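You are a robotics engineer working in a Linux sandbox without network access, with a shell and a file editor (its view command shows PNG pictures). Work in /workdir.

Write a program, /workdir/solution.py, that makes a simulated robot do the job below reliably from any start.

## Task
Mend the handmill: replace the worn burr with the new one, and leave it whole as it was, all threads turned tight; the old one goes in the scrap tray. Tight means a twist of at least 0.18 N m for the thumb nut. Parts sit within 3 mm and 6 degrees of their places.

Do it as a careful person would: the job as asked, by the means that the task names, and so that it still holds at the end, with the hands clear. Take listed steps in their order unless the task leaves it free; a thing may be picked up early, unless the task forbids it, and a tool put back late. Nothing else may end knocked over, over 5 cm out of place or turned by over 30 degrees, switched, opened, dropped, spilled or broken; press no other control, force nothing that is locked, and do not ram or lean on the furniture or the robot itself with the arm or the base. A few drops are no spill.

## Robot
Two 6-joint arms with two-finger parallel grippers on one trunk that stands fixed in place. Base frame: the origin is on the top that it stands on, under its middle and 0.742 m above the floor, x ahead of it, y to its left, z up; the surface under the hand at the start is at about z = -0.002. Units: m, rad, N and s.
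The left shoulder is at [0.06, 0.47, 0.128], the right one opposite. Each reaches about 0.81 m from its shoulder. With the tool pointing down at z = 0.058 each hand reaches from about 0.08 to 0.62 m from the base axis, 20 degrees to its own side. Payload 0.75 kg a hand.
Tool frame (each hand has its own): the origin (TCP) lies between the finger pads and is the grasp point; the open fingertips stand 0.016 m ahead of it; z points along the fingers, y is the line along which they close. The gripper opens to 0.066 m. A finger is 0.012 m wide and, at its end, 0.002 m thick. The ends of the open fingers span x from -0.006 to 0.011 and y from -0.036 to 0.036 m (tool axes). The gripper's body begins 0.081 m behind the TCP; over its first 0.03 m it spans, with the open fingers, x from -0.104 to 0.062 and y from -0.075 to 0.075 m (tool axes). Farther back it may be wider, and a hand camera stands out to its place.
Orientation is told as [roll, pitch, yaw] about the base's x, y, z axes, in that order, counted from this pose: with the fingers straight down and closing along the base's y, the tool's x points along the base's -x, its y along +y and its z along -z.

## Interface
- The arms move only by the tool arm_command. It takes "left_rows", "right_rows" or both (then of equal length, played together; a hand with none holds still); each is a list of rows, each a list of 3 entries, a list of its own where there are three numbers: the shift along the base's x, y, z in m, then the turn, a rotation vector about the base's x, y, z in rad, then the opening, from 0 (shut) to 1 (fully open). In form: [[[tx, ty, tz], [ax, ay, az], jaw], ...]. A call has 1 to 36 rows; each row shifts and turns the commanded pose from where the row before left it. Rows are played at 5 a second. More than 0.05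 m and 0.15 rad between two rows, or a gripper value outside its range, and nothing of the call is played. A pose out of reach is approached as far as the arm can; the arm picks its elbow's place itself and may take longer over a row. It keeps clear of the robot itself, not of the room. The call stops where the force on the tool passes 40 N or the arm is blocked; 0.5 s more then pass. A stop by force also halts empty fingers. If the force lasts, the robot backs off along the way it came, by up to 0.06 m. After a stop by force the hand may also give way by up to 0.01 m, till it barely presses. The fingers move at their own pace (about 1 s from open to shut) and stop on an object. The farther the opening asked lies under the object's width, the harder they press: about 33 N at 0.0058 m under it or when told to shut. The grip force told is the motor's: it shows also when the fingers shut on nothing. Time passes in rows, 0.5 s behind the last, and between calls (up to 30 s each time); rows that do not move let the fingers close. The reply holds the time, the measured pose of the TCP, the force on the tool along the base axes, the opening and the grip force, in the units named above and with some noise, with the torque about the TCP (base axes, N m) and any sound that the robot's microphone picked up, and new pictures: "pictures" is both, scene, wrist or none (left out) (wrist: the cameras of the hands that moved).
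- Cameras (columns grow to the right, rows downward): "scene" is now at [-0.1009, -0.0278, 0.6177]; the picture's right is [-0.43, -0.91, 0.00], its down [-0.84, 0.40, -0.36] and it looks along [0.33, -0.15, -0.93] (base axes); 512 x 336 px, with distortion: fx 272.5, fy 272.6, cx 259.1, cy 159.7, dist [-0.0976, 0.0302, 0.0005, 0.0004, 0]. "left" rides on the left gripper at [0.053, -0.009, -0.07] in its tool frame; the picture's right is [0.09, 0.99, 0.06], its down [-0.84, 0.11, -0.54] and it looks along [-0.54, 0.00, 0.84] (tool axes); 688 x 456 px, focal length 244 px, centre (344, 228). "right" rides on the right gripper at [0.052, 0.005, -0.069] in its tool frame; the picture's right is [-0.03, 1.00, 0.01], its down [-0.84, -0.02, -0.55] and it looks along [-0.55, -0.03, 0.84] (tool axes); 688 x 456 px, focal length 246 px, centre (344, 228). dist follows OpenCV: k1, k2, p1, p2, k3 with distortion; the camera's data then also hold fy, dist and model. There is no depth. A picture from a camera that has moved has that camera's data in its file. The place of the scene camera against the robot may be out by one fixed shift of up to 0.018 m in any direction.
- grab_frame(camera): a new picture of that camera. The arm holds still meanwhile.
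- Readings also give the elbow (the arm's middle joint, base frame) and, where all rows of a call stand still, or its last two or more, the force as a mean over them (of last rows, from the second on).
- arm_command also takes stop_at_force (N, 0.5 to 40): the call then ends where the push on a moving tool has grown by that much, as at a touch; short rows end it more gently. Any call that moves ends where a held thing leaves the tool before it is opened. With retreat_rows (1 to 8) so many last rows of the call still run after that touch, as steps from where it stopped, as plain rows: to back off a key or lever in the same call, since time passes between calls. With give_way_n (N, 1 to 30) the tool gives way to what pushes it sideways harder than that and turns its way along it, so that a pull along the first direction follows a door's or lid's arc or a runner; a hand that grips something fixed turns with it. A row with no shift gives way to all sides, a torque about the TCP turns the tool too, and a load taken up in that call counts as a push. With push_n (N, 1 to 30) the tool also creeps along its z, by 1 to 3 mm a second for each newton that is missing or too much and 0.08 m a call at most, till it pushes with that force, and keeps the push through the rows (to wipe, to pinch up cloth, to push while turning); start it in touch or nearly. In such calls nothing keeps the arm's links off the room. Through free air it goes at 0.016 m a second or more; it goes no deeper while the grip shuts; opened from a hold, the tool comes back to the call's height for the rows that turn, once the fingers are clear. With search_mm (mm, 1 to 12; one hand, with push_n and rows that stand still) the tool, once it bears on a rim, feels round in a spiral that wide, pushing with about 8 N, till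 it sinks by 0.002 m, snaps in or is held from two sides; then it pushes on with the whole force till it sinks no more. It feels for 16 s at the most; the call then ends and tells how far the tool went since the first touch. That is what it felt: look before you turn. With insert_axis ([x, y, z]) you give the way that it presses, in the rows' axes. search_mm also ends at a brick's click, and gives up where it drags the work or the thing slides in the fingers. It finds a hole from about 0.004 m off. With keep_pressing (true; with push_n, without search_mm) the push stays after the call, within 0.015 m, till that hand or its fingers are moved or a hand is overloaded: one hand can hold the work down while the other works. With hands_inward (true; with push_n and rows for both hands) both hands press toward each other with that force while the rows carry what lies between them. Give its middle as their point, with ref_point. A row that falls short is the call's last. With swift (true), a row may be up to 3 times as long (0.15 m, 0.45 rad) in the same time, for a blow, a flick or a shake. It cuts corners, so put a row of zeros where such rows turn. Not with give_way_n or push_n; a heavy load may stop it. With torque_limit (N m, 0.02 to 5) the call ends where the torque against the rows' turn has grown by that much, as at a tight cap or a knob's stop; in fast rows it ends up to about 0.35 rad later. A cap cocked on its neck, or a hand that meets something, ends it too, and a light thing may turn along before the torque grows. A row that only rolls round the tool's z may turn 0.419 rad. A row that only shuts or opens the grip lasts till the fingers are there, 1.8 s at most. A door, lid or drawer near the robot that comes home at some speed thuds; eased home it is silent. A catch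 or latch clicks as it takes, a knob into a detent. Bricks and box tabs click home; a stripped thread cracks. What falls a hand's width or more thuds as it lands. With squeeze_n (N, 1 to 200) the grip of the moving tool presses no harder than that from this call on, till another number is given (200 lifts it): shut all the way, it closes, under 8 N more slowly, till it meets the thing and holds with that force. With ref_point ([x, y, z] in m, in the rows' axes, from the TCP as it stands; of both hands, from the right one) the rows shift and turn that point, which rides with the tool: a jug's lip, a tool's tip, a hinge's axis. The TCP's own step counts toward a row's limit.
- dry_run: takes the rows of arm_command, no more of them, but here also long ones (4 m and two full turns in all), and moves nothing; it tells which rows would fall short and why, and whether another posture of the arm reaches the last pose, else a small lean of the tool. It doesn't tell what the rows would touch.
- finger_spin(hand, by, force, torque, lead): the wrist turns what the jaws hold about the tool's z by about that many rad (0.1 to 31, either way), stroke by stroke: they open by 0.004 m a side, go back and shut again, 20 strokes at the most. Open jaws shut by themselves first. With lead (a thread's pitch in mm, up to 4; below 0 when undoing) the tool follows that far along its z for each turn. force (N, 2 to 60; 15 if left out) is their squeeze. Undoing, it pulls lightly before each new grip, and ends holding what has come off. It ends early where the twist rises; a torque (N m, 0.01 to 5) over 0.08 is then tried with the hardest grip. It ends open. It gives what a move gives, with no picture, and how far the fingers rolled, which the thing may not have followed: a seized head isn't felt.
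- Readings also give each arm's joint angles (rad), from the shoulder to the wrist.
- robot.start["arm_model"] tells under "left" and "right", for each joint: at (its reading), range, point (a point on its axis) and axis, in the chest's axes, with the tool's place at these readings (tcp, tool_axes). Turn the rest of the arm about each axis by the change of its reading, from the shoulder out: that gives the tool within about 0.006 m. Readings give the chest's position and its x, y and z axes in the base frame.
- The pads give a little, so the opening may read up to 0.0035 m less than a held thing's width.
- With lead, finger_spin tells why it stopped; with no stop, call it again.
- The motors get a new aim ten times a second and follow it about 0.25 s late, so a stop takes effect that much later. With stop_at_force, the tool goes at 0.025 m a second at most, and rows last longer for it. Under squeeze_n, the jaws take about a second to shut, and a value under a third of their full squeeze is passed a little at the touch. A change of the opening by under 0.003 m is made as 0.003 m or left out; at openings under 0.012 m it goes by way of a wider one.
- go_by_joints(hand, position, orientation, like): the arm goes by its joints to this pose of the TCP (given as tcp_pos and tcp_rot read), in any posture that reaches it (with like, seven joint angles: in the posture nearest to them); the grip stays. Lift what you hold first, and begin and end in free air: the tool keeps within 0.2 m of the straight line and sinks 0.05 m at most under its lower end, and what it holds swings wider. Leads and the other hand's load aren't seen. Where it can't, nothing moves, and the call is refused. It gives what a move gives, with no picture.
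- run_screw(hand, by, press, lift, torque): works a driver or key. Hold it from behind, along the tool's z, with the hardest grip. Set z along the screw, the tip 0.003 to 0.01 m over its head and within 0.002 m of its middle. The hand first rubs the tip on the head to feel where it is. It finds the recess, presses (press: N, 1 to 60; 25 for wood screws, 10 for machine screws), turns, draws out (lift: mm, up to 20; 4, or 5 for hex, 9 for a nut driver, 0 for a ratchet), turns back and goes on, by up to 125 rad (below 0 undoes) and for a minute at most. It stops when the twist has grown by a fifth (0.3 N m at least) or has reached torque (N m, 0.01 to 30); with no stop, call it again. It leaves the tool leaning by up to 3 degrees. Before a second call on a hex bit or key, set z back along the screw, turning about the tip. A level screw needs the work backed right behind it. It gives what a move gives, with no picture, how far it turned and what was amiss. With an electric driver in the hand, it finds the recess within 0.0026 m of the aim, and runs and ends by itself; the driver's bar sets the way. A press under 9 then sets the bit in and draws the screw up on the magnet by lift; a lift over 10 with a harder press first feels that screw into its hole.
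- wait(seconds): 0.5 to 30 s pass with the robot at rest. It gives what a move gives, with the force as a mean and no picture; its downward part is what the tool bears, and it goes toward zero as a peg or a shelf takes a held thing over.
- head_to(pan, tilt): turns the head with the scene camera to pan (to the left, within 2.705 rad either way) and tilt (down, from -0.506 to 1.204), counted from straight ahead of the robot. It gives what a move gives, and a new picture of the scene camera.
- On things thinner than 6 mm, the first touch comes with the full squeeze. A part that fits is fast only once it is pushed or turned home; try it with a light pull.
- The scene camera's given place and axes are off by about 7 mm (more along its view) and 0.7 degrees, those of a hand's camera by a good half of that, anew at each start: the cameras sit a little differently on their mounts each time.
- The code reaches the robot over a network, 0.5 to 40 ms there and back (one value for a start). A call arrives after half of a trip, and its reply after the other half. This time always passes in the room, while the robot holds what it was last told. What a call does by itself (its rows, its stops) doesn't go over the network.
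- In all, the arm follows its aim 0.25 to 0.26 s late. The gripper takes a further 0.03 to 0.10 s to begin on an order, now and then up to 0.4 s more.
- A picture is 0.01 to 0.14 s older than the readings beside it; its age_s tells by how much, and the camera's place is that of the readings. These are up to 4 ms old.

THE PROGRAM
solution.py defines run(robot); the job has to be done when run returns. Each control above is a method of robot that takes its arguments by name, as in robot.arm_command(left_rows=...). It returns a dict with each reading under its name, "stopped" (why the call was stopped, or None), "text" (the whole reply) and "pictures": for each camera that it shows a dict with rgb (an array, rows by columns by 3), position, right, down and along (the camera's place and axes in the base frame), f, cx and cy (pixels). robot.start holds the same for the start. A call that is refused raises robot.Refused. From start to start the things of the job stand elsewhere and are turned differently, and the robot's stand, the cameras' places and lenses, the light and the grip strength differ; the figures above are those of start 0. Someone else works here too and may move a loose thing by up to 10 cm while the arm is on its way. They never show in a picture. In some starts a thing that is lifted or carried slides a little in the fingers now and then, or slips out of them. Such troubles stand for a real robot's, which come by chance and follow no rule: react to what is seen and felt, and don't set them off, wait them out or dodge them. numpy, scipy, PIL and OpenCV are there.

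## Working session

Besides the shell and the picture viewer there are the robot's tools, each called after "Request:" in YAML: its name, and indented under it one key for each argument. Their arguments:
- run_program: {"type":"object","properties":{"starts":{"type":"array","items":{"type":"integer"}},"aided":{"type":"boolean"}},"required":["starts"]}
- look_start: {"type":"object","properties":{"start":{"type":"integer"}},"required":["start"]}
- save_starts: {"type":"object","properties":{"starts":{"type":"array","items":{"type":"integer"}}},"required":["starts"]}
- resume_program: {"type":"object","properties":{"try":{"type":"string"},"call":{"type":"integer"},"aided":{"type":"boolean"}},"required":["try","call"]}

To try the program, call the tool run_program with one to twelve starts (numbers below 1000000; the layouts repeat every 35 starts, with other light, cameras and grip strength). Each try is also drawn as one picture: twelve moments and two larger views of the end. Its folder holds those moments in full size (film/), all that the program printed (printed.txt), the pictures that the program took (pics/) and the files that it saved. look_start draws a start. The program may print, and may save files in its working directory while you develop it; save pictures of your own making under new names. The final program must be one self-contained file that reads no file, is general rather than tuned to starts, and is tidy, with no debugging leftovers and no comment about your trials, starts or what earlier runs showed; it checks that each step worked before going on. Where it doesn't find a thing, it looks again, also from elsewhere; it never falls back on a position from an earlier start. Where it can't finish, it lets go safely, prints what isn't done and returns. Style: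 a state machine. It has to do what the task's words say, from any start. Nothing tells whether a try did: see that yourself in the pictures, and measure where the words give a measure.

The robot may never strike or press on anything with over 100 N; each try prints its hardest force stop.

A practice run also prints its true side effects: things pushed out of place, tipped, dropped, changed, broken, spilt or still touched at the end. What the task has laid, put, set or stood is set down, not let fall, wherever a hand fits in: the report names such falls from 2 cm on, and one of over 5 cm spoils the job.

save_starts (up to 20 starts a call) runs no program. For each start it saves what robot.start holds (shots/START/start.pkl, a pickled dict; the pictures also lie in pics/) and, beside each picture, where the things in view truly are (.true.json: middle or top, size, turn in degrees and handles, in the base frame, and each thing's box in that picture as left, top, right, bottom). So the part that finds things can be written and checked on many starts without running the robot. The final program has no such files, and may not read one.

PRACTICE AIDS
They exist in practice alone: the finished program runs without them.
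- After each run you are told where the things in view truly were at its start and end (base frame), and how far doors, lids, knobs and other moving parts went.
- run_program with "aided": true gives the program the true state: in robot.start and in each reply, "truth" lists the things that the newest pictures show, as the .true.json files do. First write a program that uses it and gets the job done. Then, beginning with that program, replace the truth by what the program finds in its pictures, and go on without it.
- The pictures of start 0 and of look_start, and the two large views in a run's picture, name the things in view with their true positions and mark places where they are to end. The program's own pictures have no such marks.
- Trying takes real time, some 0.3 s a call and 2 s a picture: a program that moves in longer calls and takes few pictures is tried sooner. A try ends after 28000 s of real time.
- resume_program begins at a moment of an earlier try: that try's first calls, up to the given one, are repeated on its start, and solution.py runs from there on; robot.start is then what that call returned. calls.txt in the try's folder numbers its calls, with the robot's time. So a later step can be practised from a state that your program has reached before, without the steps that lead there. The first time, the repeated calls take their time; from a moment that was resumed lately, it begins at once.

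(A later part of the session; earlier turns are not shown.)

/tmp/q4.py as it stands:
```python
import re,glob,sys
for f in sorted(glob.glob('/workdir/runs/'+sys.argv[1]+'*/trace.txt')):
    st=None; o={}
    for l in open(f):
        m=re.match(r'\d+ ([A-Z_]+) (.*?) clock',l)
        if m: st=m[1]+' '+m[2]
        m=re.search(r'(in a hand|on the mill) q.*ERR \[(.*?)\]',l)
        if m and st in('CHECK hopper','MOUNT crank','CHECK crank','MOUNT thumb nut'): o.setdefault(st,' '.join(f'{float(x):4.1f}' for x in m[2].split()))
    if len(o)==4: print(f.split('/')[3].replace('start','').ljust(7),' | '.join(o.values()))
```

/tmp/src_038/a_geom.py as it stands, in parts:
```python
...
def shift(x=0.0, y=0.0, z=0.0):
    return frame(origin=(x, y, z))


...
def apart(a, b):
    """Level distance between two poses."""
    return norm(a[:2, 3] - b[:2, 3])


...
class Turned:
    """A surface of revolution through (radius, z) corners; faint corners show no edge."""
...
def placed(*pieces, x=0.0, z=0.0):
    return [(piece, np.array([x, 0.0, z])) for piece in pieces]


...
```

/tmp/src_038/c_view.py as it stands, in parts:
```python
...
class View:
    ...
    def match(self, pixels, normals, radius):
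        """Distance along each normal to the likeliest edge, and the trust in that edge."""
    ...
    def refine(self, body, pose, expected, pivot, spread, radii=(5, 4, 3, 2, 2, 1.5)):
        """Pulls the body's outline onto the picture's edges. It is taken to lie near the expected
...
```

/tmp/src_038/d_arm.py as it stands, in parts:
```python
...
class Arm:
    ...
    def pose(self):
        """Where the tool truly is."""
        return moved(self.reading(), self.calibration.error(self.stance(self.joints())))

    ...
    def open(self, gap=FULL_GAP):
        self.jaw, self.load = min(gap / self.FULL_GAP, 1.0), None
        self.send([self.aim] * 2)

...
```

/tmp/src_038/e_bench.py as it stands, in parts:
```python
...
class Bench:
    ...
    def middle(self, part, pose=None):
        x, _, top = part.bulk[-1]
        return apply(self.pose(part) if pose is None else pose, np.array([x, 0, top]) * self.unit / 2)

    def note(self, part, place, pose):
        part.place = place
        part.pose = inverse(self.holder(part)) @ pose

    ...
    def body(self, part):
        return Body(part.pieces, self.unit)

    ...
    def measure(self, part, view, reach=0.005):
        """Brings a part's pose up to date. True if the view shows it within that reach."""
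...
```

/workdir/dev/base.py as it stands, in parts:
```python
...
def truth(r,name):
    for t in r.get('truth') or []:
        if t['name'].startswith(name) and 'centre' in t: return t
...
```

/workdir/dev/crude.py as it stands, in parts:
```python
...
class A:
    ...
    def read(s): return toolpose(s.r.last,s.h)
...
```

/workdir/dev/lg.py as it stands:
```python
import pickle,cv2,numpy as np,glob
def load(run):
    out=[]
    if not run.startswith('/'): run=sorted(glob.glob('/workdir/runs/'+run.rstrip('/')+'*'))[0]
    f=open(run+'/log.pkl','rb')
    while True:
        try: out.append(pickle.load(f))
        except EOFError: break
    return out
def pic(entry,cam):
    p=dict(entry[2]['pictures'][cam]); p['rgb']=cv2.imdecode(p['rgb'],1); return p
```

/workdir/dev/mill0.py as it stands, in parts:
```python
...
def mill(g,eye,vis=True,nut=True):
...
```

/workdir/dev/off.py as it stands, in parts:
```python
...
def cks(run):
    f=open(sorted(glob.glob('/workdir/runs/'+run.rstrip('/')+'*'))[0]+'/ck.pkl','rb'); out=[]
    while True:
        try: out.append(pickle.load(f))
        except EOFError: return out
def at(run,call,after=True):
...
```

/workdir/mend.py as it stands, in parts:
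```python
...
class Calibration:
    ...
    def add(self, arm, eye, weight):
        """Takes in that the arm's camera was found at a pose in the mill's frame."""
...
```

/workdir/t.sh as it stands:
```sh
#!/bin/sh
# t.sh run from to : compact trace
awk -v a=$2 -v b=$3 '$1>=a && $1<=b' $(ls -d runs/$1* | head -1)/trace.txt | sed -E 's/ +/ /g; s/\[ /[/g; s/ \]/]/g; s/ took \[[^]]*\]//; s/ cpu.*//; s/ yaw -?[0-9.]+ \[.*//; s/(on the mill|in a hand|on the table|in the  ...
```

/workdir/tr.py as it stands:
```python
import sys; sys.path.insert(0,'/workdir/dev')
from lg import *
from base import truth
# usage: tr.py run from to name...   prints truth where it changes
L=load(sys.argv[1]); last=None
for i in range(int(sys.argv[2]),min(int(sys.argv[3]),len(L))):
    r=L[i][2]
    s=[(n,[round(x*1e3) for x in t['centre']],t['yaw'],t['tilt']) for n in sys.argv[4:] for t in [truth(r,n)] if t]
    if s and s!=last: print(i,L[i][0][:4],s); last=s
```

```bash
cd /workdir && sed -n 276,318p src/e_bench.py; export OMP_NUM_THREADS=1; python3 /tmp/q4.py 03
```

```text
    def measure(self, part, view, reach=0.005):
        """Brings a part's pose up to date. True if the view shows it within that reach."""
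        view.blockers = self.solids(part)
        near, shifts = self.pose(part), span(reach, max(0.00125, reach / 12))
        tilts = span(min(30 * reach, 0.75), 0.03)
        if part.place == IN_HAND:
            tool = self.holder(part)
            pivot = tool @ shift(0.003, 0, 0.01) @ turn(y=np.arctan2(-tool[2, 0], -tool[2, 2]))
            spread = np.array([3, 12, 12, 0.6, 0.14, 0.6]) * reach
            poses = variations(near, pivot, span(0.12 * (reach > 0.005), 0.04), tilts, 0,
                               span(min(reach, 0.009), 0.00125), 0, np.arange(-0.005, reach, 0.00125))
        elif part.tipped:
            pivot, spread = shift(*self.middle(part)), [0.05] * 3 + [0.005, 0.005, 0.003]
            poses = variations(near, pivot, 0, 0, span(0.04, 0.04), shifts, shifts, shifts)
        else:
            loose = part is self.crank and part.place == ON_MILL
            pivot = near = upright(near)
            aside = 0.001 if part is self.nut and part.place == ON_MILL else 0.005
            spread = [0.015, 0.1 if loose else 0.015, 0.1, aside, aside, 0.003]
            poses = variations(near, pivot, 0, tilts if loose else 0, span(0.04, 0.04), shifts, shifts, shifts)
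        fit = view.fit(self.body(part), near, pivot, spread, poses)
        if fit.quality > 0.45:
            self.note(part, part.place, fit.pose)
        return fit.quality > 0.45


# ---------------------------------------------------------------------------- planning

FINGERTIPS = np.array([0.0035, 0, 0.0154])
Righting = namedtuple("Righting", "strain rest next_grips")


def hand_balls(gap=Arm.FULL_GAP):
    """The hand as balls: x, y, z in the tool's frame, and radius."""
    paired = np.array([[0.004, gap / 2, 0.008, 0.005], [0.002, gap / 2 + 0.011, -0.03, 0.014],
                       [0, 0.055, -0.09, 0.025]])
    return np.vstack([paired, paired * [1, -1, 1, 1], [0.058, 0, -0.085, 0.028], [-0.078, 0, -0.118, 0.028],
                      [0, 0, -0.14, 0.045], [0, 0, -0.2, 0.045]])


def clearances(tool, balls, columns):
    """How far each ball that rides on the tool is from the nearest of some upright columns."""
030_12   0.2  0.0  0.4 | -0.1  0.4  0.2 | -0.6  0.4 -0.2 | -0.5 -0.0 -0.7
030_13   0.3 -0.2 -0.0 |  0.3 -0.3 -0.5 | -0.2  0.0  0.0 |  0.1  0.4  0.1
030_17   0.2 -0.3  0.5 |  0.4 -1.0  0.6 |  0.0  0.3 -0.2 | -0.6  0.8 -0.3
030_18  -0.9  0.6 -0.5 | -1.3  0.6 -0.2 | -0.6  0.1  0.2 | -0.7  0.9 -0.5
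030_19   0.1 -0.0  1.0 | -0.5  0.3  1.0 | -0.2  0.6  0.7 | -0.2  0.7  0.0
030_21   0.3 -0.3 -0.9 | -0.2 -0.4 -0.7 |  0.1  0.1  0.2 |  0.5  0.3 -0.6
030_22   0.2  0.1 -0.4 |  0.3 -0.4 -0.1 | -0.1  0.3  0.3 |  0.1  0.2 -0.3
030_23   0.5 -0.0  0.0 |  0.3 -0.2 -0.8 |  0.5 -0.1 -0.5 |  0.5  0.4 -0.9
030_24   0.8  0.0 -0.6 | -0.7  0.1 -0.0 | -0.5 -0.2 -0.0 |  0.3  1.0 -1.1
030_28   0.7  0.3  0.3 |  0.5  0.6 -0.6 |  0.8  0.7 -0.1 |  0.1  0.6 -0.4
031_14  -0.3 -0.1  0.5 | -0.6 -0.1  0.4 | -0.8  0.3  0.6 | -0.1  0.5 -0.3
031_20   0.1 -0.3  1.3 |  0.1 -0.6  0.5 |  0.4 -0.0  0.7 | -0.1 -0.4 -0.7
031_25  -0.5  0.2  0.3 |  0.0  0.2 -0.2 | -0.4  0.1 -0.1 |  0.1  0.6 -1.1
031_26   0.9 -0.4  0.4 |  0.4 -1.4  0.1 | -0.0 -1.2  0.4 |  0.3  0.4  0.1
031_8    0.5  0.4  0.5 | -0.2  0.2  0.3 |  0.7  0.1  0.6 |  0.4  0.1  0.1
032_33  -0.5 -0.1  0.3 |  0.2 -1.0 -0.8 | -0.1 -0.2 -0.5 |  0.7 -0.1 -1.0
034_31  -0.4 -0.7 -0.2 | -0.1 -1.0 -0.1 | -0.3 -0.6 -0.2 |  0.0  1.8 -2.8
034_34   0.3  0.3  0.0 |  0.1 -0.5 -0.1 |  0.5  0.1  0.1 |  0.2  1.3 -2.9
037_30  -0.9 -0.4  0.1 | -0.5 -0.9 -0.6 | -0.0 -0.3 -0.9 | -0.0  1.5 -3.4
038_36  -0.3 -0.1  0.1 | -0.3 -0.3 -0.2 | -0.5 -0.2 -0.2 |  0.5  1.8 -2.8
038_44  -0.3  0.5  0.3 |  0.3 -0.8  0.6 | -0.3 -0.4  0.0 | -0.6  1.3 -3.1
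038_45  -0.4 -0.5  0.1 | -1.0 -0.6 -0.5 | -0.5 -0.3  0.1 | -0.0  1.7 -3.7
038_64   0.6 -0.1 -0.1 |  0.8 -0.3  0.5 |  0.4  0.5 -0.1 |  0.2  2.2 -3.4
```

```bash
cd /workdir && ls runs | tail -30; ./t.sh 038_start44 640 800 | cut -c1-200 | head -120
```

```text
031_start26
031_start8
032_start27
032_start29
032_start3
032_start30
032_start31
032_start32
032_start33
032_start34
033_start30
034_start27
034_start29
034_start3
034_start30
034_start31
034_start32
034_start34
034_start5
035_start32
036_start32
037_start30
038_start36
038_start38
038_start40
038_start44
038_start45
038_start46
038_start62
038_start64
640 settle 1 [4.7 0.5 3.2 -0.6 1.3 -1.3]
641 thumb nut q0.74 d [-32.4 26.9 1.6 -0.7 -0.3 0.4] [2.6 0.4 19.5] r[-178.5 -2.3 150.] ERR [1.6 1. -3.4] yaw 7 tilt 3/0
641 slide thumb nut [-2.2 48.6 0.3 0.5 0.4 0.6]
641 MOUNT thumb nut clock 1216.2
645 settle 1 [-5.3 0.4 1.1 0.4 -0.4 0.4]
646 thumb nut q0.65 d [20.8 -1. -0.2 0. -0.1 0.7] [2.8 0.4 18.8] r[-179.1 -1.3 150.] ERR [-0.6 1.3 -3.1] yaw 7 tilt 1/2
646 slide thumb nut [-1.7 27.7 0.5 0.6 0.4 -0.1]
647 settle 1 [5.6 -0.6 0.3 -0.4 0.1 -0.4]
648 push [-3.4 -0.5 0.6 -0.2 0.5 2.6] F [2.2 -7. 2.7] h 178.7
648 START_THREAD thumb nut clock 1228.3
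650 screw False q6 -2.779 twist 0.08 gap 0.0268 [2.7 -0.4 14.] [-1. -2.5 -8.2]
651 push [9.7 5.5 1.3 -0.8 1.1 -8.2] F [-0.1 -0.4 -19.9] h 181.0
652 push [2.4 3.4 1.3 -0.8 1.2 2.7] F [0.4 -4.5 0.4] h 180.9
654 SCREW_DOWN thumb nut clock 1244.2
655 thumb nut q0.63 d [-3.1 5.7 0.1 -0.4 0.2 0.8] [-0.3 -0.4 4.8] r[-0.3 -0.2 0.] ERR [-0.3 0.3 -0.9] yaw 9 tilt 0/0
657 settle 2 [-3.7 1. 9.6 0.6 -0.1 0.8]
658 shut 0.0274 33.0
660 screw False q6 -2.776 twist 0.09 gap 0.0274 [2.1 -0.2 13.8] [-2.2 5.3 -0.3]
664 settle 2 [1.5 -0.3 -2.4 -0. -0.7 -0.1]
665 shut 0.0274 33.4
667 screw False q6 -2.776 twist 0.08 gap 0.0274 [2. -0.1 12.9] [0.6 -0.3 -4.8]
672 settle 3 [1.5 1.8 3.6 0.3 0.7 1.1]
673 shut 0.0268 32.6
675 screw False q6 -2.776 twist 0.06 gap 0.0268 [2.9 -0.1 12.7] [-0.4 2.6 1.9]
678 thumb nut q0.57 d [-8.7 3.1 -1.1 -0.1 0.7 -0.8] [-0.7 -0.1 1.] r[-0.2 -0.5 -0.1] ERR [-0.1 0.7 -1.8] yaw 9 tilt 1/0
681 settle 3 [-3.6 -2.2 0.2 -0.2 -0.5 -0.6]
682 shut 0.0274 32.9
684 screw False q6 -2.774 twist 0.07 gap 0.0274 [1.8 0. 9.8] [-0.8 -4.3 0.]
688 settle 2 [1.5 0.8 2.4 0.3 0.6 -0.]
689 shut 0.0274 32.5
691 screw False q6 -2.770 twist 0.10 gap 0.0272 [2.8 -0.1 9.1] [-1. 4.4 0.]
694 settle 1 [3.4 -2.2 -0.6 -0.3 -0.1 0.9]
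695 shut 0.0268 33.4
697 ! ['stopped in row 3 (left hand): the torque grew by the amount asked; the commanded pose is now the measured one']
697 screw True q6 -2.691 twist -0.40 gap 0.0268 [2.6 0. 10.4] [-0.3 -0.6 0.2]
699 TIGHTEN thumb nut clock 1358.2
700 screw False q6 2.812 twist 0.05 gap 0.0458 [-0.1 -1.7 7.6] [0.9 -4.4 1.7]
701 screw False q6 2.785 twist 0.04 gap 0.0458 [0.6 -1.9 7.5] [-0.1 -1.3 -1.6]
702 screw False q6 2.758 twist 0.08 gap 0.0458 [0.9 -2.2 7.5] [0.5 -3.2 0.]
703 screw False q6 2.735 twist 0.06 gap 0.0458 [0.6 -2. 7.5] [0.5 -2.7 0.5]
704 screw False q6 2.713 twist 0.03 gap 0.0458 [0.6 -2.1 7.5] [0.2 -1.7 -1.3]
705 screw False q6 2.686 twist 0.08 gap 0.0458 [0.7 -2.1 7.5] [0.4 -1.8 0.3]
706 screw False q6 2.661 twist 0.08 gap 0.0458 [0.8 -2.2 7.2] [-0.1 0.1 -1.3]
707 thumb nut q0.60 d [-2.7 4.8 0.5 -0.3 -0.4 0.1] [0.4 -0.3 -0.9] r[-0.3 -0.1 0.] ERR [-0.3 -0.3 -0.7] yaw 5 tilt 0/0
710 settle 3 [-5.7 -0. 6.2 -0.4 -0.8 -0.7]
711 shut 0.0274 32.9
712 screw False q6 2.804 twist 0.31 gap 0.0274 [0.8 -0.1 10.5] [-2.7 3.3 0.]
713 screw False q6 2.777 twist 0.33 gap 0.0274 [0.4 -0.1 10.5] [-1.9 2.7 -0.1]
714 screw False q6 2.752 twist 0.31 gap 0.0274 [0.8 -0.2 10.5] [-2. 3.6 0.1]
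715 screw False q6 2.727 twist 0.27 gap 0.0274 [0.4 -0.1 10.5] [-1.8 1.2 0.2]
716 screw False q6 2.699 twist 0.25 gap 0.0274 [0.8 -0.1 10.5] [-1.5 5.3 0.]
717 screw False q6 2.674 twist 0.15 gap 0.0272 [0.8 -0.1 10.5] [-2.8 2.2 0.2]
718 screw False q6 2.655 twist 0.19 gap 0.0272 [1.1 -0.1 10.5] [-1.3 3.2 0.4]
719 screw False q6 2.629 twist 0.15 gap 0.027 [1.3 -0.1 10.4] [-1.3 4.7 0.6]
720 screw False q6 2.601 twist 0.13 gap 0.027 [1. -0. 10.5] [-1.3 2. 0.6]
721 screw False q6 2.576 twist 0.17 gap 0.0268 [0.9 -0.1 10.5] [-1.5 2.5 0.5]
722 screw False q6 2.554 twist 0.25 gap 0.0268 [0.8 -0.1 10.6] [-1.7 1.9 -0.2]
723 screw False q6 2.529 twist 0.27 gap 0.0266 [0.5 -0.1 10.5] [-2.8 2.6 0.6]
724 screw False q6 2.506 twist 0.40 gap 0.0268 [0.4 -0.1 10.5] [-2.6 3.3 0.7]
725 screw False q6 2.480 twist 0.42 gap 0.0266 [0.1 0. 10.5] [-1.5 1.4 2.1]
726 screw False q6 2.464 twist 0.45 gap 0.0268 [-0. -0.1 10.4] [-0.6 1.1 1.3]
726 RELEASE thumb nut clock 1379.2
727 push [4.8 1.3 -1.8 -0. 0. 0.1] F [-2.2 2.9 -6.5] h 174.1
729 CHECK thumb nut clock 1383.6
730 thumb nut q0.69 d [0.6 0.4 0.2 -0.3 0.7 -2.2] [-0.7 -0.2 -2.2] r[-0. 0. 0.] ERR [-0.2 0.7 -1.9] yaw 7 tilt 0/0
730 CHOOSE thumb nut clock 1383.6
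730 INSPECT thumb nut clock 1383.6
730 SEEK crank clock 1383.6
732 APPROACH crank clock 1391.5
736 crank q0.73 d [0.8 4.9 -12.5 0.4 0. 0.1] [0.1 0.3 0.8] r[0. 1. -19.6] ERR [-0.1 -1. 0.4] yaw 0 tilt 1/0
736 TAKE crank clock 1397.0
737 settle 1 [1.9 -3.5 -1.5 -0.8 0.4 -0.1]
739 crank q0.77 d [-20.6 6.9 0.9 -0.1 0. -0.9] [0. 0.2 -0.1] r[-0. -0.2 -19.5] ERR [-0.1 -0.5 0.3] yaw 0 tilt 0/0
740 settle 1 [-4.6 -1.8 -0.7 -1. 0.3 0.2]
741 shut 0.0129 32.9
741 ALIGN crank clock 1404.0
742 screw False q6 -0.291 twist -1.20 gap 0.0177 [28.7 6. -12.5] [1.3 -4.9 7.6]
743 screw False q6 -0.239 twist -1.29 gap 0.0186 [29. 6.8 -12.7] [-0.5 -2.8 2.]
743 RELEASE crank clock 1407.0
744 push [-0.4 -1.6 -18.7 -0.5 -0.1 -0.] F [3.2 -6.2 -3.1] h 162.1
746 CHECK crank clock 1411.0
747 crank q0.36 d [0. 0. 0. 0. 0. 0.] [3.6 -7. 0.4] r[-1.1 -0.2 0.2] ERR [3.7 -5. 0.9] yaw 15 tilt 1/0
747 RECOVER crank clock 1411.0
749 push [0. -0.2 3.6 2.3 -0.6 -0.2] F [0. -0.7 -1.] h 162.1
749 SEEK crank clock 1415.3
751 APPROACH crank clock 1417.8
755 crank q0.73 d [-24.5 -6.2 -3.5 0.2 0.4 -1.7] [-0.4 0.3 0.9] r[0.1 1.4 -14.3] ERR [0.3 -0.6 0.3] yaw 1 tilt 1/0
755 TAKE crank clock 1422.9
756 settle 1 [0.6 -4.5 3. 1.2 0.5 -2.]
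758 crank q0.80 d [-27.8 8.9 -0.3 -0.1 -0.3 -1.2] [-0.1 0.2 -0.3] r[-0.1 -0.3 -14.3] ERR [0.4 -0.2 0.3] yaw 0 tilt 0/0
760 settle 2 [-0.3 -0.5 -0.5 0.4 0.4 0.9]
761 shut 0.0125 32.9
761 ALIGN crank clock 1430.7
762 screw False q6 -0.296 twist -1.16 gap 0.0171 [28.4 5.1 -13.2] [1.9 -3.7 1.6]
763 screw False q6 -0.238 twist -1.22 gap 0.0182 [28.8 6.3 -13.5] [1.2 -3.3 3.4]
763 RELEASE crank clock 1433.4
764 push [-1.1 -1.1 -27.9 -0.5 -0.3 0.1] F [2.4 -1.9 -2.4] h 161.8
766 CHECK crank clock 1437.4
767 crank q0.34 d [0. 0. 0. 0. 0. 0.] [3.3 -6.2 0.1] r[-0.6 -0.3 -0.] ERR [3.1 -3.7 0.6] yaw 14 tilt 1/0
767 RECOVER crank clock 1437.4
769 push [8.8 2.5 -2.6 0.2 -1.5 -0.7] F [-0.3 0.5 -3.] h 161.8
769 SEEK crank clock 1441.6
771 APPROACH crank clock 1444.0
775 crank q0.69 d [-1.8 6.5 -6.2 -0.2 -1.4 -1.3] [1.4 -0.3 -1.1] r[-0. -0. -13.3] ERR [-0.4 -1.1 -0.8] yaw 0 tilt 0/0
775 TAKE crank clock 1449.0
776 settle 1 [0.4 -2. -0.7 0.9 -0.6 1.8]
778 crank q0.77 d [-11.4 1.2 0.5 0.2 1.2 0.6] [0.2 -0. -0.5] r[0. -0.7 -13.3] ERR [-0.1 0.4 0.3] yaw 1 tilt 1/0
781 settle 3 [0.5 -4.2 -5.2 0.2 0.4 -0.7]
782 shut 0.0123 33.2
782 ALIGN crank clock 1457.8
783 screw False q6 -0.278 twist -1.10 gap 0.0169 [28.1 5.2 -11.8] [0.2 -0.4 -2.4]
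784 screw False q6 -0.238 twist -1.15 gap 0.0177 [28.4 6. -11.7] [-1. -0.5 -2.1]
784 RELEASE crank clock 1460.2
785 push [-0.3 -2.6 -17.6 -0.3 0. -0.] F [0.9 -3.2 -5.1] h 161.9
787 CHECK crank clock 1464.2
788 crank q0.41 d [0. 0. 0. 0. 0. 0.] [2.8 -6.1 0.2] r[-0.6 -0.6 0.6] ERR [3.6 -3. 0.9] yaw 13 tilt 1/0
788 RECOVER crank clock 1464.2
790 push [-0.1 -0.1 -0.4 -0.3 -1.7 -0.1] F [-0.8 -0.1 -3.6] h 161.9
790 SEEK crank clock 1468.3
792 APPROACH crank clock 1470.8
```

```bash
cd /workdir && export OMP_NUM_THREADS=1; cat > /tmp/q5.py <<'E'
import sys,re,os; sys.path.insert(0,'/workdir/dev')
from lg import *; from base import truth
for d in sorted(glob.glob('/workdir/runs/'+sys.argv[1]+'*')):
    L=load(d); h=truth(L[0][2],'brass'); z0,z1=h['foot_top_z']; out={1:[],-1:[]}
    us=re.findall(r'unit ([\d.]+)',open(d+'/trace.txt').read()); unit=float(us[-1])*1e-3
    for l in open(d+'/trace.txt'):
        m=re.match(r'(\d+) +screw (\w+) q6 (\S+) twist \S+ gap 0.02\d* \[(.*?)\]',l)
        if m and (abs(abs(float(m[3]))-2.79)<.04 or m[2]=='True'):
            n=int(m[1]); t=truth(L[n][2],'thumb'); z=float(m[4].split()[2]); c=truth(L[n][2],'crank'); c0=truth(L[n-2][2],'crank')
            if t and c and c0: out[1 if n<300 else -1].append(f"{183-(15.4-z)/unit*1e-3-(69.5+(t['foot_top_z'][0]-z0)/unit):.1f}/{(c['yaw']-c0['yaw']+180)%360-180:.0f}")
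    print(os.path.basename(d),*out[1][:3],'|',*out[-1][-6:])
E
python3 /tmp/q5.py 030; python3 /tmp/q5.py 038; python3 tr.py 038_start44 640 730 crank thumb | tail -30
```

```text
030_start12 1.6/-51 2.5/124 2.7/0 | 0.9/0 2.8/0 2.1/-1 3.4/0 1.8/0
030_start13 | 4.1/0 3.8/0 3.8/0
030_start14 5.2/1 4.7/0 4.1/0 |
030_start17 | 3.3/0 3.3/-1 2.2/1 4.4/0 4.4/0 4.4/0
030_start18 | 2.4/0 5.1/0 5.2/0 5.2/0
030_start19 4.8/-145 4.3/-167 3.3/0 | 3.9/0 3.5/0 3.5/0
030_start20 3.6/-40 2.4/0 2.9/0 |
030_start21 | 1.3/0 3.6/0 2.9/0 3.8/0 3.7/0 3.7/0
030_start22 5.4/-52 4.3/59 2.0/0 | 2.3/0 3.9/-1 3.6/0 4.8/0 5.1/0 5.1/0
030_start23 3.4/1 4.2/0 2.7/0 | 2.7/0 4.0/0 2.4/-1 3.7/0 5.5/0 3.2/0
030_start24 | 4.1/0
030_start28 3.6/-173 3.6/0 2.5/0 |
038_start36 4.4/-122 3.6/135 2.3/0 | 2.1/0 3.3/0 3.3/0 3.2/0
038_start38 |
038_start40 4.0/-44 3.1/3 1.4/0 |
038_start44 2.2/1 2.6/0 0.4/0 | 0.8/-19 1.1/0 3.4/0 3.5/0 3.5/0 3.5/0
038_start45 2.9/-51 3.3/79 1.8/0 | 1.1/0 2.7/0 4.3/-1 3.3/0 2.8/0 3.0/0
038_start46 |
038_start62 1.0/1 2.8/0 0.1/0 |
038_start64 1.5/0 1.9/0 -0.2/0 | 1.0/0 2.9/0 2.3/-1 4.5/0 3.6/-1 3.6/-1
640 arm_ [('crank', [190, 22, 174], -87.0, 6), ('thumb', [201, 243, 43], 134.0, 0)]
642 arm_ [('crank', [190, 22, 174], -87.0, 6), ('thumb', [203, 241, 219], 133.0, 1)]
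643 arm_ [('crank', [190, 22, 174], -87.0, 6), ('thumb', [187, 58, 218], 171.0, 4)]
644 arm_ [('crank', [190, 22, 174], -87.0, 6), ('thumb', [188, 58, 208], 171.0, 3)]
645 arm_ [('crank', [190, 22, 174], -87.0, 6), ('thumb', [188, 60, 198], 172.0, 2)]
647 arm_ [('crank', [190, 22, 174], -87.0, 6), ('thumb', [187, 61, 191], 172.0, 2)]
648 arm_ [('crank', [190, 22, 174], -87.0, 6), ('thumb', [187, 62, 182], 165.0, 0)]
649 arm_ [('crank', [190, 22, 174], -87.0, 6), ('thumb', [187, 62, 182], -131.0, 0)]
650 arm_ [('crank', [190, 22, 174], -87.0, 6), ('thumb', [187, 62, 181], -156.0, 0)]
659 arm_ [('crank', [190, 22, 174], -87.0, 6), ('thumb', [187, 62, 180], -93.0, 0)]
660 arm_ [('crank', [190, 22, 174], -87.0, 6), ('thumb', [187, 62, 180], -117.0, 0)]
666 arm_ [('crank', [190, 22, 174], -87.0, 6), ('thumb', [187, 62, 179], -51.0, 0)]
667 arm_ [('crank', [190, 22, 174], -87.0, 6), ('thumb', [187, 62, 179], -75.0, 0)]
674 arm_ [('crank', [190, 22, 174], -87.0, 6), ('thumb', [187, 62, 178], -11.0, 0)]
675 arm_ [('crank', [190, 22, 174], -87.0, 6), ('thumb', [187, 62, 178], -36.0, 0)]
683 arm_ [('crank', [177, 23, 174], -106.0, 6), ('thumb', [187, 62, 177], 28.0, 0)]
684 arm_ [('crank', [177, 23, 174], -106.0, 6), ('thumb', [187, 62, 177], 4.0, 0)]
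685 arm_ [('crank', [177, 23, 174], -106.0, 6), ('thumb', [187, 62, 177], 3.0, 0)]
689 arm_ [('crank', [177, 23, 174], -106.0, 6), ('thumb', [187, 62, 177], 4.0, 0)]
690 arm_ [('crank', [176, 24, 176], -106.0, 3), ('thumb', [187, 62, 176], 70.0, 0)]
691 arm_ [('crank', [176, 24, 176], -106.0, 3), ('thumb', [187, 62, 176], 46.0, 0)]
692 arm_ [('crank', [176, 24, 176], -106.0, 3), ('thumb', [187, 62, 176], 45.0, 0)]
696 arm_ [('crank', [176, 25, 177], -106.0, 0), ('thumb', [187, 62, 175], 109.0, 0)]
697 arm_ [('crank', [176, 25, 177], -106.0, 0), ('thumb', [187, 62, 175], 88.0, 0)]
722 arm_ [('crank', [176, 25, 177], -107.0, 0), ('thumb', [187, 62, 175], 88.0, 0)]
723 arm_ [('crank', [176, 25, 177], -107.0, 0), ('thumb', [187, 62, 175], 87.0, 0)]
726 arm_ [('crank', [176, 25, 177], -107.0, 0), ('thumb', [187, 62, 175], 86.0, 0)]
```

```bash
cd /workdir && cat dev/off.py; grep -n "turned over" runs/03[4-8]*/trace.txt | head -50; sed -n 1,261p src/a_geom.py
```

```text
"""offline: at(run,call) -> job with that call's readings, view"""
import sys; sys.path.insert(0,'/workdir/dev'); sys.path.insert(0,'/workdir')
from lg import *; from base import truth
import mend; from mend import *
from functools import cache
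np.set_printoptions(precision=1,suppress=True,linewidth=190)
load=cache(load)
@cache
def cks(run):
    f=open(sorted(glob.glob('/workdir/runs/'+run.rstrip('/')+'*'))[0]+'/ck.pkl','rb'); out=[]
    while True:
        try: out.append(pickle.load(f))
        except EOFError: return out
def at(run,call,after=True):
    import copy
    L=load(run); c=([c for c in cks(run) if c[0]>=call]+cks(run)[-1:])[0] if after else [c for c in cks(run) if c[0]<call][-1]
    job=copy.deepcopy(c[2]); b=job.bench; j=call
    for p,q in zip(b.parts,make_parts()):
        p.hold=next((g for g,h in zip(q.holds,p.holds) if h is p.hold),p.hold)
        for k,v in vars(q).items():
            if k not in('landmark','place','pose','side','tipped','missed','hold'): setattr(p,k,v)
    for pl in job.pilots.values(): pl.shunned=getattr(pl,'shunned',[])
    while 'left_tcp_pos' not in L[j][2]: j-=1
    b.link.readings=L[j][2]; view=None
    if L[call][2].get('pictures'):
        side=list(L[call][2]['pictures'])[0]; P=pic(L[call],side)
        view=View(P,b.scene_error@camera_pose(P) if side=='scene' else b.arms[side].pose()@b.arms[side].camera)
    return job,b,view
runs/034_start3/trace.txt:74:112    turned over False 0.45
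runs/034_start3/trace.txt:89:132    turned over False 0.44
runs/034_start32/trace.txt:285:359    turned over True 0.53
runs/034_start32/trace.txt:288:365    turned over False 0.75
runs/034_start32/trace.txt:345:436    turned over False 0.79
runs/034_start32/trace.txt:482:614    turned over False 0.37
runs/034_start34/trace.txt:389:497    turned over False 0.45
runs/034_start34/trace.txt:420:531    turned over False 0.66
runs/034_start34/trace.txt:526:647    turned over False 0.39
runs/037_start30/trace.txt:97:111    turned over False 0.4
runs/037_start30/trace.txt:422:491    turned over False 0.44
runs/038_start36/trace.txt:435:539    turned over False 0.51
runs/038_start36/trace.txt:469:577    turned over False 0.77
runs/038_start36/trace.txt:532:643    turned over False 0.43
runs/038_start40/trace.txt:83:127    turned over False 0.43
runs/038_start44/trace.txt:333:395    turned over False 0.73
runs/038_start44/trace.txt:353:416    turned over False 0.72
runs/038_start44/trace.txt:548:633    turned over False 0.45
runs/038_start45/trace.txt:82:118    turned over False 0.49
runs/038_start45/trace.txt:293:348    turned over False 0.76
runs/038_start45/trace.txt:449:535    turned over False 0.44
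runs/038_start46/trace.txt:103:138    turned over True 0.59
runs/038_start46/trace.txt:106:143    turned over True 0.79
runs/038_start46/trace.txt:109:148    turned over True 0.65
runs/038_start46/trace.txt:112:153    turned over True 0.78
runs/038_start46/trace.txt:115:158    turned over True 0.63
runs/038_start46/trace.txt:118:163    turned over True 0.79
runs/038_start46/trace.txt:121:168    turned over True 0.67
runs/038_start46/trace.txt:124:173    turned over True 0.76
runs/038_start46/trace.txt:127:178    turned over True 0.7
runs/038_start46/trace.txt:130:183    turned over True 0.79
runs/038_start46/trace.txt:133:188    turned over True 0.6
runs/038_start46/trace.txt:136:193    turned over True 0.77
runs/038_start46/trace.txt:139:198    turned over True 0.59
runs/038_start62/trace.txt:76:113    turned over True 0.79
runs/038_start62/trace.txt:79:118    turned over True 0.73
runs/038_start62/trace.txt:82:123    turned over True 0.78
runs/038_start62/trace.txt:85:128    turned over True 0.77
runs/038_start62/trace.txt:88:133    turned over True 0.76
runs/038_start62/trace.txt:91:138    turned over True 0.8
runs/038_start62/trace.txt:94:143    turned over True 0.77
runs/038_start62/trace.txt:97:148    turned over True 0.78
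runs/038_start62/trace.txt:100:153    turned over True 0.75
runs/038_start62/trace.txt:103:158    turned over True 0.76
runs/038_start62/trace.txt:106:163    turned over True 0.76
runs/038_start62/trace.txt:109:168    turned over True 0.75
runs/038_start62/trace.txt:112:173    turned over True 0.78
runs/038_start64/trace.txt:288:327    turned over False 0.78
runs/038_start64/trace.txt:463:530    turned over False 0.45
"""Mends the handmill: takes it apart, swaps the worn burr for the new one and rebuilds it.

Things are found by fitting their outlines to the pictures. The mill is screwed down, so it
also serves as the reference against which the arms' readings are corrected.
"""
from collections import namedtuple
from contextlib import suppress
from dataclasses import dataclass, field, replace
from functools import cached_property
from itertools import islice, product

import cv2
import numpy as np
from scipy.spatial.transform import Rotation

MM = 0.001
DOWN = np.diag([-1.0, 1.0, -1.0])
norm = np.linalg.norm


# ---------------------------------------------------------------------------- poses

def frame(axes=np.eye(3), origin=(0, 0, 0)):
    pose = np.eye(4)
    pose[:3, :3], pose[:3, 3] = axes, origin
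    return pose


def shift(x=0.0, y=0.0, z=0.0):
    return frame(origin=(x, y, z))


def turn(x=0.0, y=0.0, z=0.0):
    return frame(cv2.Rodrigues(np.array([x, y, z], float))[0])


def inverse(pose):
    return frame(pose[:3, :3].T, -pose[:3, :3].T @ pose[:3, 3])


def apply(pose, points):
    return np.asarray(points) @ pose[:3, :3].T + pose[:3, 3]


def squared_up(columns):
    u, _, v = np.linalg.svd(np.transpose(columns))
    return u @ v


def offset(pose, start):
    """Turn and shift, along the outer axes, that lead from start to pose."""
    spin = Rotation.from_matrix(pose[:3, :3] @ start[:3, :3].T).as_rotvec()
    return np.r_[spin, pose[:3, 3] - start[:3, 3]]


def moved(start, step):
    return frame(turn(*step[:3])[:3, :3] @ start[:3, :3], start[:3, 3] + step[3:])


def heading(pose):
    return np.arctan2(pose[1, 0], pose[0, 0])


def lean(pose):
    return np.arccos(np.clip(pose[2, 2], -1, 1))


def upright(pose):
    return shift(*pose[:3, 3]) @ turn(z=heading(pose))


def apart(a, b):
    """Level distance between two poses."""
    return norm(a[:2, 3] - b[:2, 3])


def wrap(angle, period=2 * np.pi):
    return (angle + period / 2) % period - period / 2


def span(half, step):
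    count = int(half / step + 1e-6)
    return np.arange(-count, count + 1) * step


# ---------------------------------------------------------------------------- shapes
# Each piece gives the edges that an eye would see on it, as rows of point and tangent, and
# tells which points it hides from that eye. Pieces are measured in mm.

def line(a, b, count=None):
    a, b = np.asarray(a, float), np.asarray(b, float)
    length = norm(b - a)
    count = count or int(length ** 0.7) + 1
    share = (np.arange(count)[:, None] + 0.8) / (count + 0.6)
    return np.hstack([a + share * (b - a), np.tile((b - a) / length, (count, 1))])


def ring(radius, z):
    count = int(9 * radius ** 0.5)
    angle = (np.arange(count) + 0.5) * 2 * np.pi / count
    cos, sin = np.cos(angle), np.sin(angle)
    return np.c_[radius * cos, radius * sin, 0 * cos + z, -sin, cos, 0 * cos]


class Turned:
    """A surface of revolution through (radius, z) corners; faint corners show no edge."""

    def __init__(self, *corners, faint=()):
        self.corners, self.faint = corners, faint

    def edges(self, eye):
        found = [ring(r, z) for i, (r, z) in enumerate(self.corners) if r and i not in self.faint]
        for (r0, z0), (r1, z1) in zip(self.corners, self.corners[1:]):
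            if z1 - z0 < 3.5:
                continue
            cosine = (r0 + (r1 - r0) * (eye[2] - z0) / (z1 - z0)) / (norm(eye[:2]) + 1e-9)
            for side in (1, -1) if abs(cosine) < 0.9 else ():
                angle = np.arctan2(eye[1], eye[0]) + side * np.arccos(cosine)
                out = np.array([np.cos(angle), np.sin(angle)])
                found.append(line([*r0 * out, z0], [*r1 * out, z1]))
        return found

    def hides(self, points, eye):
        reach = norm(eye - points, axis=1)
        (x, y, z), (dx, dy, dz) = points.T, (eye - points).T / reach
        hidden = np.zeros(len(points), bool)
        for (r0, z0), (r1, z1) in zip(self.corners, self.corners[1:]):
            if z0 == z1:
                t = (z0 - z) / dz
                r = np.hypot(x + t * dx, y + t * dy)
                hidden |= (t > 1.5) & (t < reach) & ((r - r0) * (r - r1) < 0)
                continue
            slope = (r1 - r0) / (z1 - z0)
            r = r0 + slope * (z - z0)
            a, b = dx * dx + dy * dy - (slope * dz) ** 2, x * dx + y * dy - r * slope * dz
            root = np.sqrt(b * b - a * (x * x + y * y - r * r))
            for t in ((root - b) / a, (-root - b) / a):
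                hidden |= (t > 1.5) & (t < reach) & ((z + t * dz - z0) * (z + t * dz - z1) < 0)
        return hidden


class Block:
    """A solid between two rectangles, each given as (x from, x to, y from, y to, z)."""

    SKIN = 0.2

    def __init__(self, low, high):
        self.low, self.high = np.array(low, float), np.array(high, float)

    def corners(self):
        return [[(level[i], level[j], level[4]) for i, j in ((0, 2), (1, 2), (1, 3), (0, 3))]
                for level in (self.low, self.high)]

    def edges(self, eye):
        low, high = self.corners()
        return [line(high[i], other) for i in range(4) for other in (high[i - 1], low[i])]

    def outside(self, points):
        x, y, z = np.atleast_2d(points).T
        share = (z[:, None] - self.low[4]) / (self.high[4] - self.low[4])
        x0, x1, y0, y1, _ = (self.low + share * (self.high - self.low)).T
        return np.c_[x0 - x, x - x1, y0 - y, y - y1, self.low[4] - z, z - self.high[4]] + self.SKIN

    def hides(self, points, eye):
        here, there = self.outside(points), self.outside(eye)
        crossing = here / (here - there)
        enters = np.where(there < here, crossing, 0).max(1)
        leaves = np.where(there < here, 1, crossing).min(1)
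        return np.maximum(enters, 0) < np.minimum(leaves, 1)


class Board(Block):
    """A level board with rounded edges, of which only the outline shows."""

    SKIN = 0.8

    def edges(self, eye, rounding=1.7):
        found = []
        for out, (up, z) in product(((1, 0, 0), (0, 1, 0), (-1, 0, 0), (0, -1, 0)),
                                    ((1, self.high[4]), (-1, self.low[4]))):
            out, half = np.array(out, float), np.array([self.high[1], self.high[3], 0])
            along = np.array([-out[1], out[0], 0])
            middle = out * (half - rounding) + [0, 0, z - up * rounding]
            sight = eye - middle
            if (sight @ out > 0) != (up * sight[2] > 0):
                normal = abs(sight[2]) * out + [0, 0, up * abs(sight @ out)]
                middle += rounding * normal / norm(normal)
                found.append(line(middle - along * half, middle + along * half))
        return found


class Hole(Block):
    """The mouth of a square hole."""

    def edges(self, eye):
        return super().edges(eye)[::2]

    def hides(self, points, eye):
        return np.zeros(len(points), bool)


def oblong(a, b, z):
    return -a, a, -b, b, z


def square(a, z):
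    return oblong(a, a, z)


class Body:
    """Pieces, each at its own (x, y, z), that move together; unit turns their mm into m."""

    def __init__(self, pieces, unit=MM):
        self.pieces, self.unit = pieces, unit

    def edges(self, eye):
        rows = np.vstack([edge + np.r_[at, 0, 0, 0] for piece, at in self.pieces
                          for edge in piece.edges(eye / self.unit - at)])
        return rows[:, :3] * self.unit, rows[:, 3:]

    def hides(self, points, eye):
        with np.errstate(all="ignore"):
            return np.any([piece.hides(points / self.unit - at, eye / self.unit - at)
                           for piece, at in self.pieces], axis=0)


def placed(*pieces, x=0.0, z=0.0):
    return [(piece, np.array([x, 0.0, z])) for piece in pieces]


def fingers(gap):
    """Both fingers in the tool frame, a little oversize, for what they hide."""
    pieces = []
    for side in (1, -1):
        def level(x0, x1, inner, outer, z):
            return (x0, x1, *sorted([side * (gap / MM / 2 + inner), side * (gap / MM / 2 + outer)]), z)
        tip, middle = level(-1.8, 9.7, -0.8, 3, 16.5), level(-17, 18, 3, 21, -25)
        pieces += [Block(middle, tip), Block(level(-32, 30, 7, 45, -66), middle)]
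    return Body(placed(*pieces))


class FingerEdges:
    """The three sharp edges of each fingertip, which place a hand's camera on its tool."""

    def __init__(self, gap):
        self.half = gap / MM / 2

    def edges(self, eye):
        found = []
        for side in (1, -1):
            def at(x, out, z):
                return x, side * (self.half + out), z
            found += [line(at(-1.4, 0.1, 14.4), at(-18.9, 4.92, -34.6), 30),
                      line(at(-0.3, 0, 15.4), at(8.0, 0, 15.3), 8),
                      line(at(8.9, 2.43, 14.3), at(16.9, 19.28, -24.7), 30)]
        return found

    def hides(self, points, eye):
        return np.zeros(len(points), bool)
```

```bash
cd /workdir && export OMP_NUM_THREADS=1 OPENBLAS_NUM_THREADS=1; cat > dev/t_nut.py <<'E'
from off import *
import re,copy
def nut(h,b,bz,r,cz,cr,top): return placed(Turned((0,0),(h,0),(b,0),(b,bz),(r,bz),(r,cz),(cr,top),(h,top),(0,top)))
C={'old':nut(4.1,10,5.3,14.5,14.3,13.7,15.5),'new':nut(4.4,9.2,3.8,14.5,15.2,14.1,15.5),
   'hyb':nut(4.1,9.2,3.8,14.5,14.3,13.7,15.5),'n96':nut(4.2,8.9,4.2,13.9,15.2,13.5,15.5),'hy2':nut(4.1,9.5,4.6,14.3,14.5,13.6,15.5)}
R={k:{} for k in C}
for d in sorted(glob.glob('/workdir/runs/03[018]*'))[::2]:
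    run=d.split('/')[-1]+'/'; st=None; seen=set()
    first=cks(run)[0][3]
    for l in open(d+'/trace.txt'):
        m=re.match(r'\d+ ([A-Z_]+) (.*?) clock',l)
        if m: st=m[1]
        m=re.match(r'(\d+) +thumb nut (in a hand|on the mill) q.*ERR',l)
        if not m or st not in('MOUNT','LIFT','TAKE','SCREW_DOWN','CHECK','APPROACH') or (st,m[2]) in seen: continue
        seen.add((st,m[2])); n=int(m[1])
        job,b,view=at(run,n); t=truth(load(run)[n][2],'thumb')
        anchor=b.calibration.mill[:3,3]-[*first['centre'][:2],first['foot_top_z'][0]-69.5*b.unit]
        true=shift(*(np.array(t['centre'])+anchor))@shift(z=-7.75*b.unit)
        if apart(true,b.calibration.mill)>.02: continue
        for k,c in C.items():
            b.nut.pieces=c; b.note(b.nut,m[2],true); ok=b.measure(b.nut,view)
            q=view.refine(b.body(b.nut),b.pose(b.nut),b.pose(b.nut),b.pose(b.nut),[.01]*3+[.001]*3).quality
            R[k].setdefault((st,m[2]),[]).append([*(b.middle(b.nut)-anchor-t['centre'])*1e3,q])
    load.cache_clear(); cks.cache_clear()
np.set_printoptions(precision=2)
for key in R['old']:
    for k in C: print(key,k,len(R[k][key]),np.median(R[k][key],0),np.std(R[k][key],0))
E
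cd dev && time python3 t_nut.py
```

```text
Traceback (most recent call last):
  File "/workdir/dev/t_nut.py", line 16, in <module>
    job,b,view=at(run,n); t=truth(load(run)[n][2],'thumb')
               ~~^^^^^^^
  File "/workdir/dev/off.py", line 19, in at
    p.hold=next((g for g,h in zip(q.holds,p.holds) if h is p.hold),p.hold)
                                          ^^^^^^^
AttributeError: 'Part' object has no attribute 'holds'. Did you mean: 'hold'?

real	0m0.518s
user	0m0.421s
sys	0m0.079s
```

```bash
cd /workdir && export OMP_NUM_THREADS=1 OPENBLAS_NUM_THREADS=1; python3 - <<'E'
import sys; sys.path.insert(0,'/workdir'); from ed import *
sub('dev/off.py',"p.hold=next((g for g,h in zip(q.holds,p.holds) if h is p.hold),p.hold)","p.hold=next((g for g,h in zip(q.holds,getattr(p,'holds',())) if h is p.hold),p.hold or q.hold)")
E
cd dev && time python3 t_nut.py
```

```text
('APPROACH', 'on the mill') old 13 [-0.12  0.09  0.55  0.69] [0.16 0.14 0.48 0.04]
('APPROACH', 'on the mill') new 13 [-0.24  0.28 -0.87  0.72] [0.35 0.33 0.82 0.04]
('APPROACH', 'on the mill') hyb 13 [-0.22  0.17  0.39  0.67] [0.19 0.14 0.55 0.05]
('APPROACH', 'on the mill') n96 13 [ 0.56 -0.63  1.81  0.71] [0.38 0.4  1.19 0.04]
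('APPROACH', 'on the mill') hy2 13 [ 0.06 -0.2   1.09  0.68] [0.15 0.17 0.55 0.04]
('TAKE', 'on the mill') old 13 [-0.11 -0.    0.43  0.72] [0.13 0.19 0.5  0.05]
('TAKE', 'on the mill') new 13 [-0.27  0.15 -0.42  0.64] [0.33 0.36 0.82 0.04]
('TAKE', 'on the mill') hyb 13 [-0.26  0.16  0.19  0.7 ] [0.13 0.17 0.53 0.05]
('TAKE', 'on the mill') n96 13 [ 0.76 -0.84  1.53  0.61] [0.36 0.48 0.85 0.04]
('TAKE', 'on the mill') hy2 13 [ 0.14 -0.26  1.07  0.72] [0.14 0.28 0.54 0.05]
('LIFT', 'in a hand') old 13 [0.04 0.27 0.07 0.72] [0.27 0.3  0.47 0.03]
('LIFT', 'in a hand') new 13 [ 0.2   2.08 -2.48  0.76] [0.28 0.31 0.52 0.06]
('LIFT', 'in a hand') hyb 13 [ 0.12  1.23 -0.82  0.69] [0.28 0.24 0.52 0.05]
('LIFT', 'in a hand') n96 13 [ 0.08  0.54 -0.09  0.71] [0.27 0.54 0.66 0.04]
('LIFT', 'in a hand') hy2 13 [0.06 0.33 0.31 0.7 ] [0.27 0.32 0.48 0.03]
('MOUNT', 'in a hand') old 9 [-0.09  0.27 -0.52  0.7 ] [0.33 0.52 0.46 0.03]
('MOUNT', 'in a hand') new 9 [-0.01  1.96 -3.05  0.75] [0.31 0.5  0.34 0.03]
('MOUNT', 'in a hand') hyb 9 [-0.07  0.68 -1.07  0.71] [0.3  0.59 0.37 0.04]
('MOUNT', 'in a hand') n96 9 [-0.14  0.07 -0.42  0.72] [0.31 0.81 0.55 0.04]
('MOUNT', 'in a hand') hy2 9 [-0.12  0.07 -0.23  0.72] [0.33 0.54 0.4  0.03]
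('SCREW_DOWN', 'on the mill') old 9 [-0.06 -0.06 -0.46  0.72] [0.18 0.16 0.71 0.03]
('SCREW_DOWN', 'on the mill') new 9 [-0.02  0.1  -1.58  0.65] [0.21 0.44 0.84 0.02]
('SCREW_DOWN', 'on the mill') hyb 9 [-0.04  0.13 -0.82  0.74] [0.18 0.2  0.71 0.03]
('SCREW_DOWN', 'on the mill') n96 9 [-0.17 -1.35  0.74  0.66] [0.2  0.3  0.88 0.04]
('SCREW_DOWN', 'on the mill') hy2 9 [-0.09 -0.51 -0.08  0.75] [0.18 0.2  0.73 0.04]
('CHECK', 'on the mill') old 9 [-0.2  -0.15 -0.19  0.64] [0.28 0.27 0.59 0.04]
('CHECK', 'on the mill') new 9 [ 0.13  0.06 -1.14  0.69] [0.25 0.35 0.82 0.05]
('CHECK', 'on the mill') hyb 9 [-0.08 -0.1  -0.39  0.63] [0.27 0.27 0.68 0.05]
('CHECK', 'on the mill') n96 9 [-0.34 -0.82  1.5   0.68] [0.34 0.45 0.6  0.03]
('CHECK', 'on the mill') hy2 9 [-0.18 -0.58  0.4   0.63] [0.29 0.3  0.62 0.05]
real	0m56.957s
user	0m55.512s
sys	0m1.005s
```

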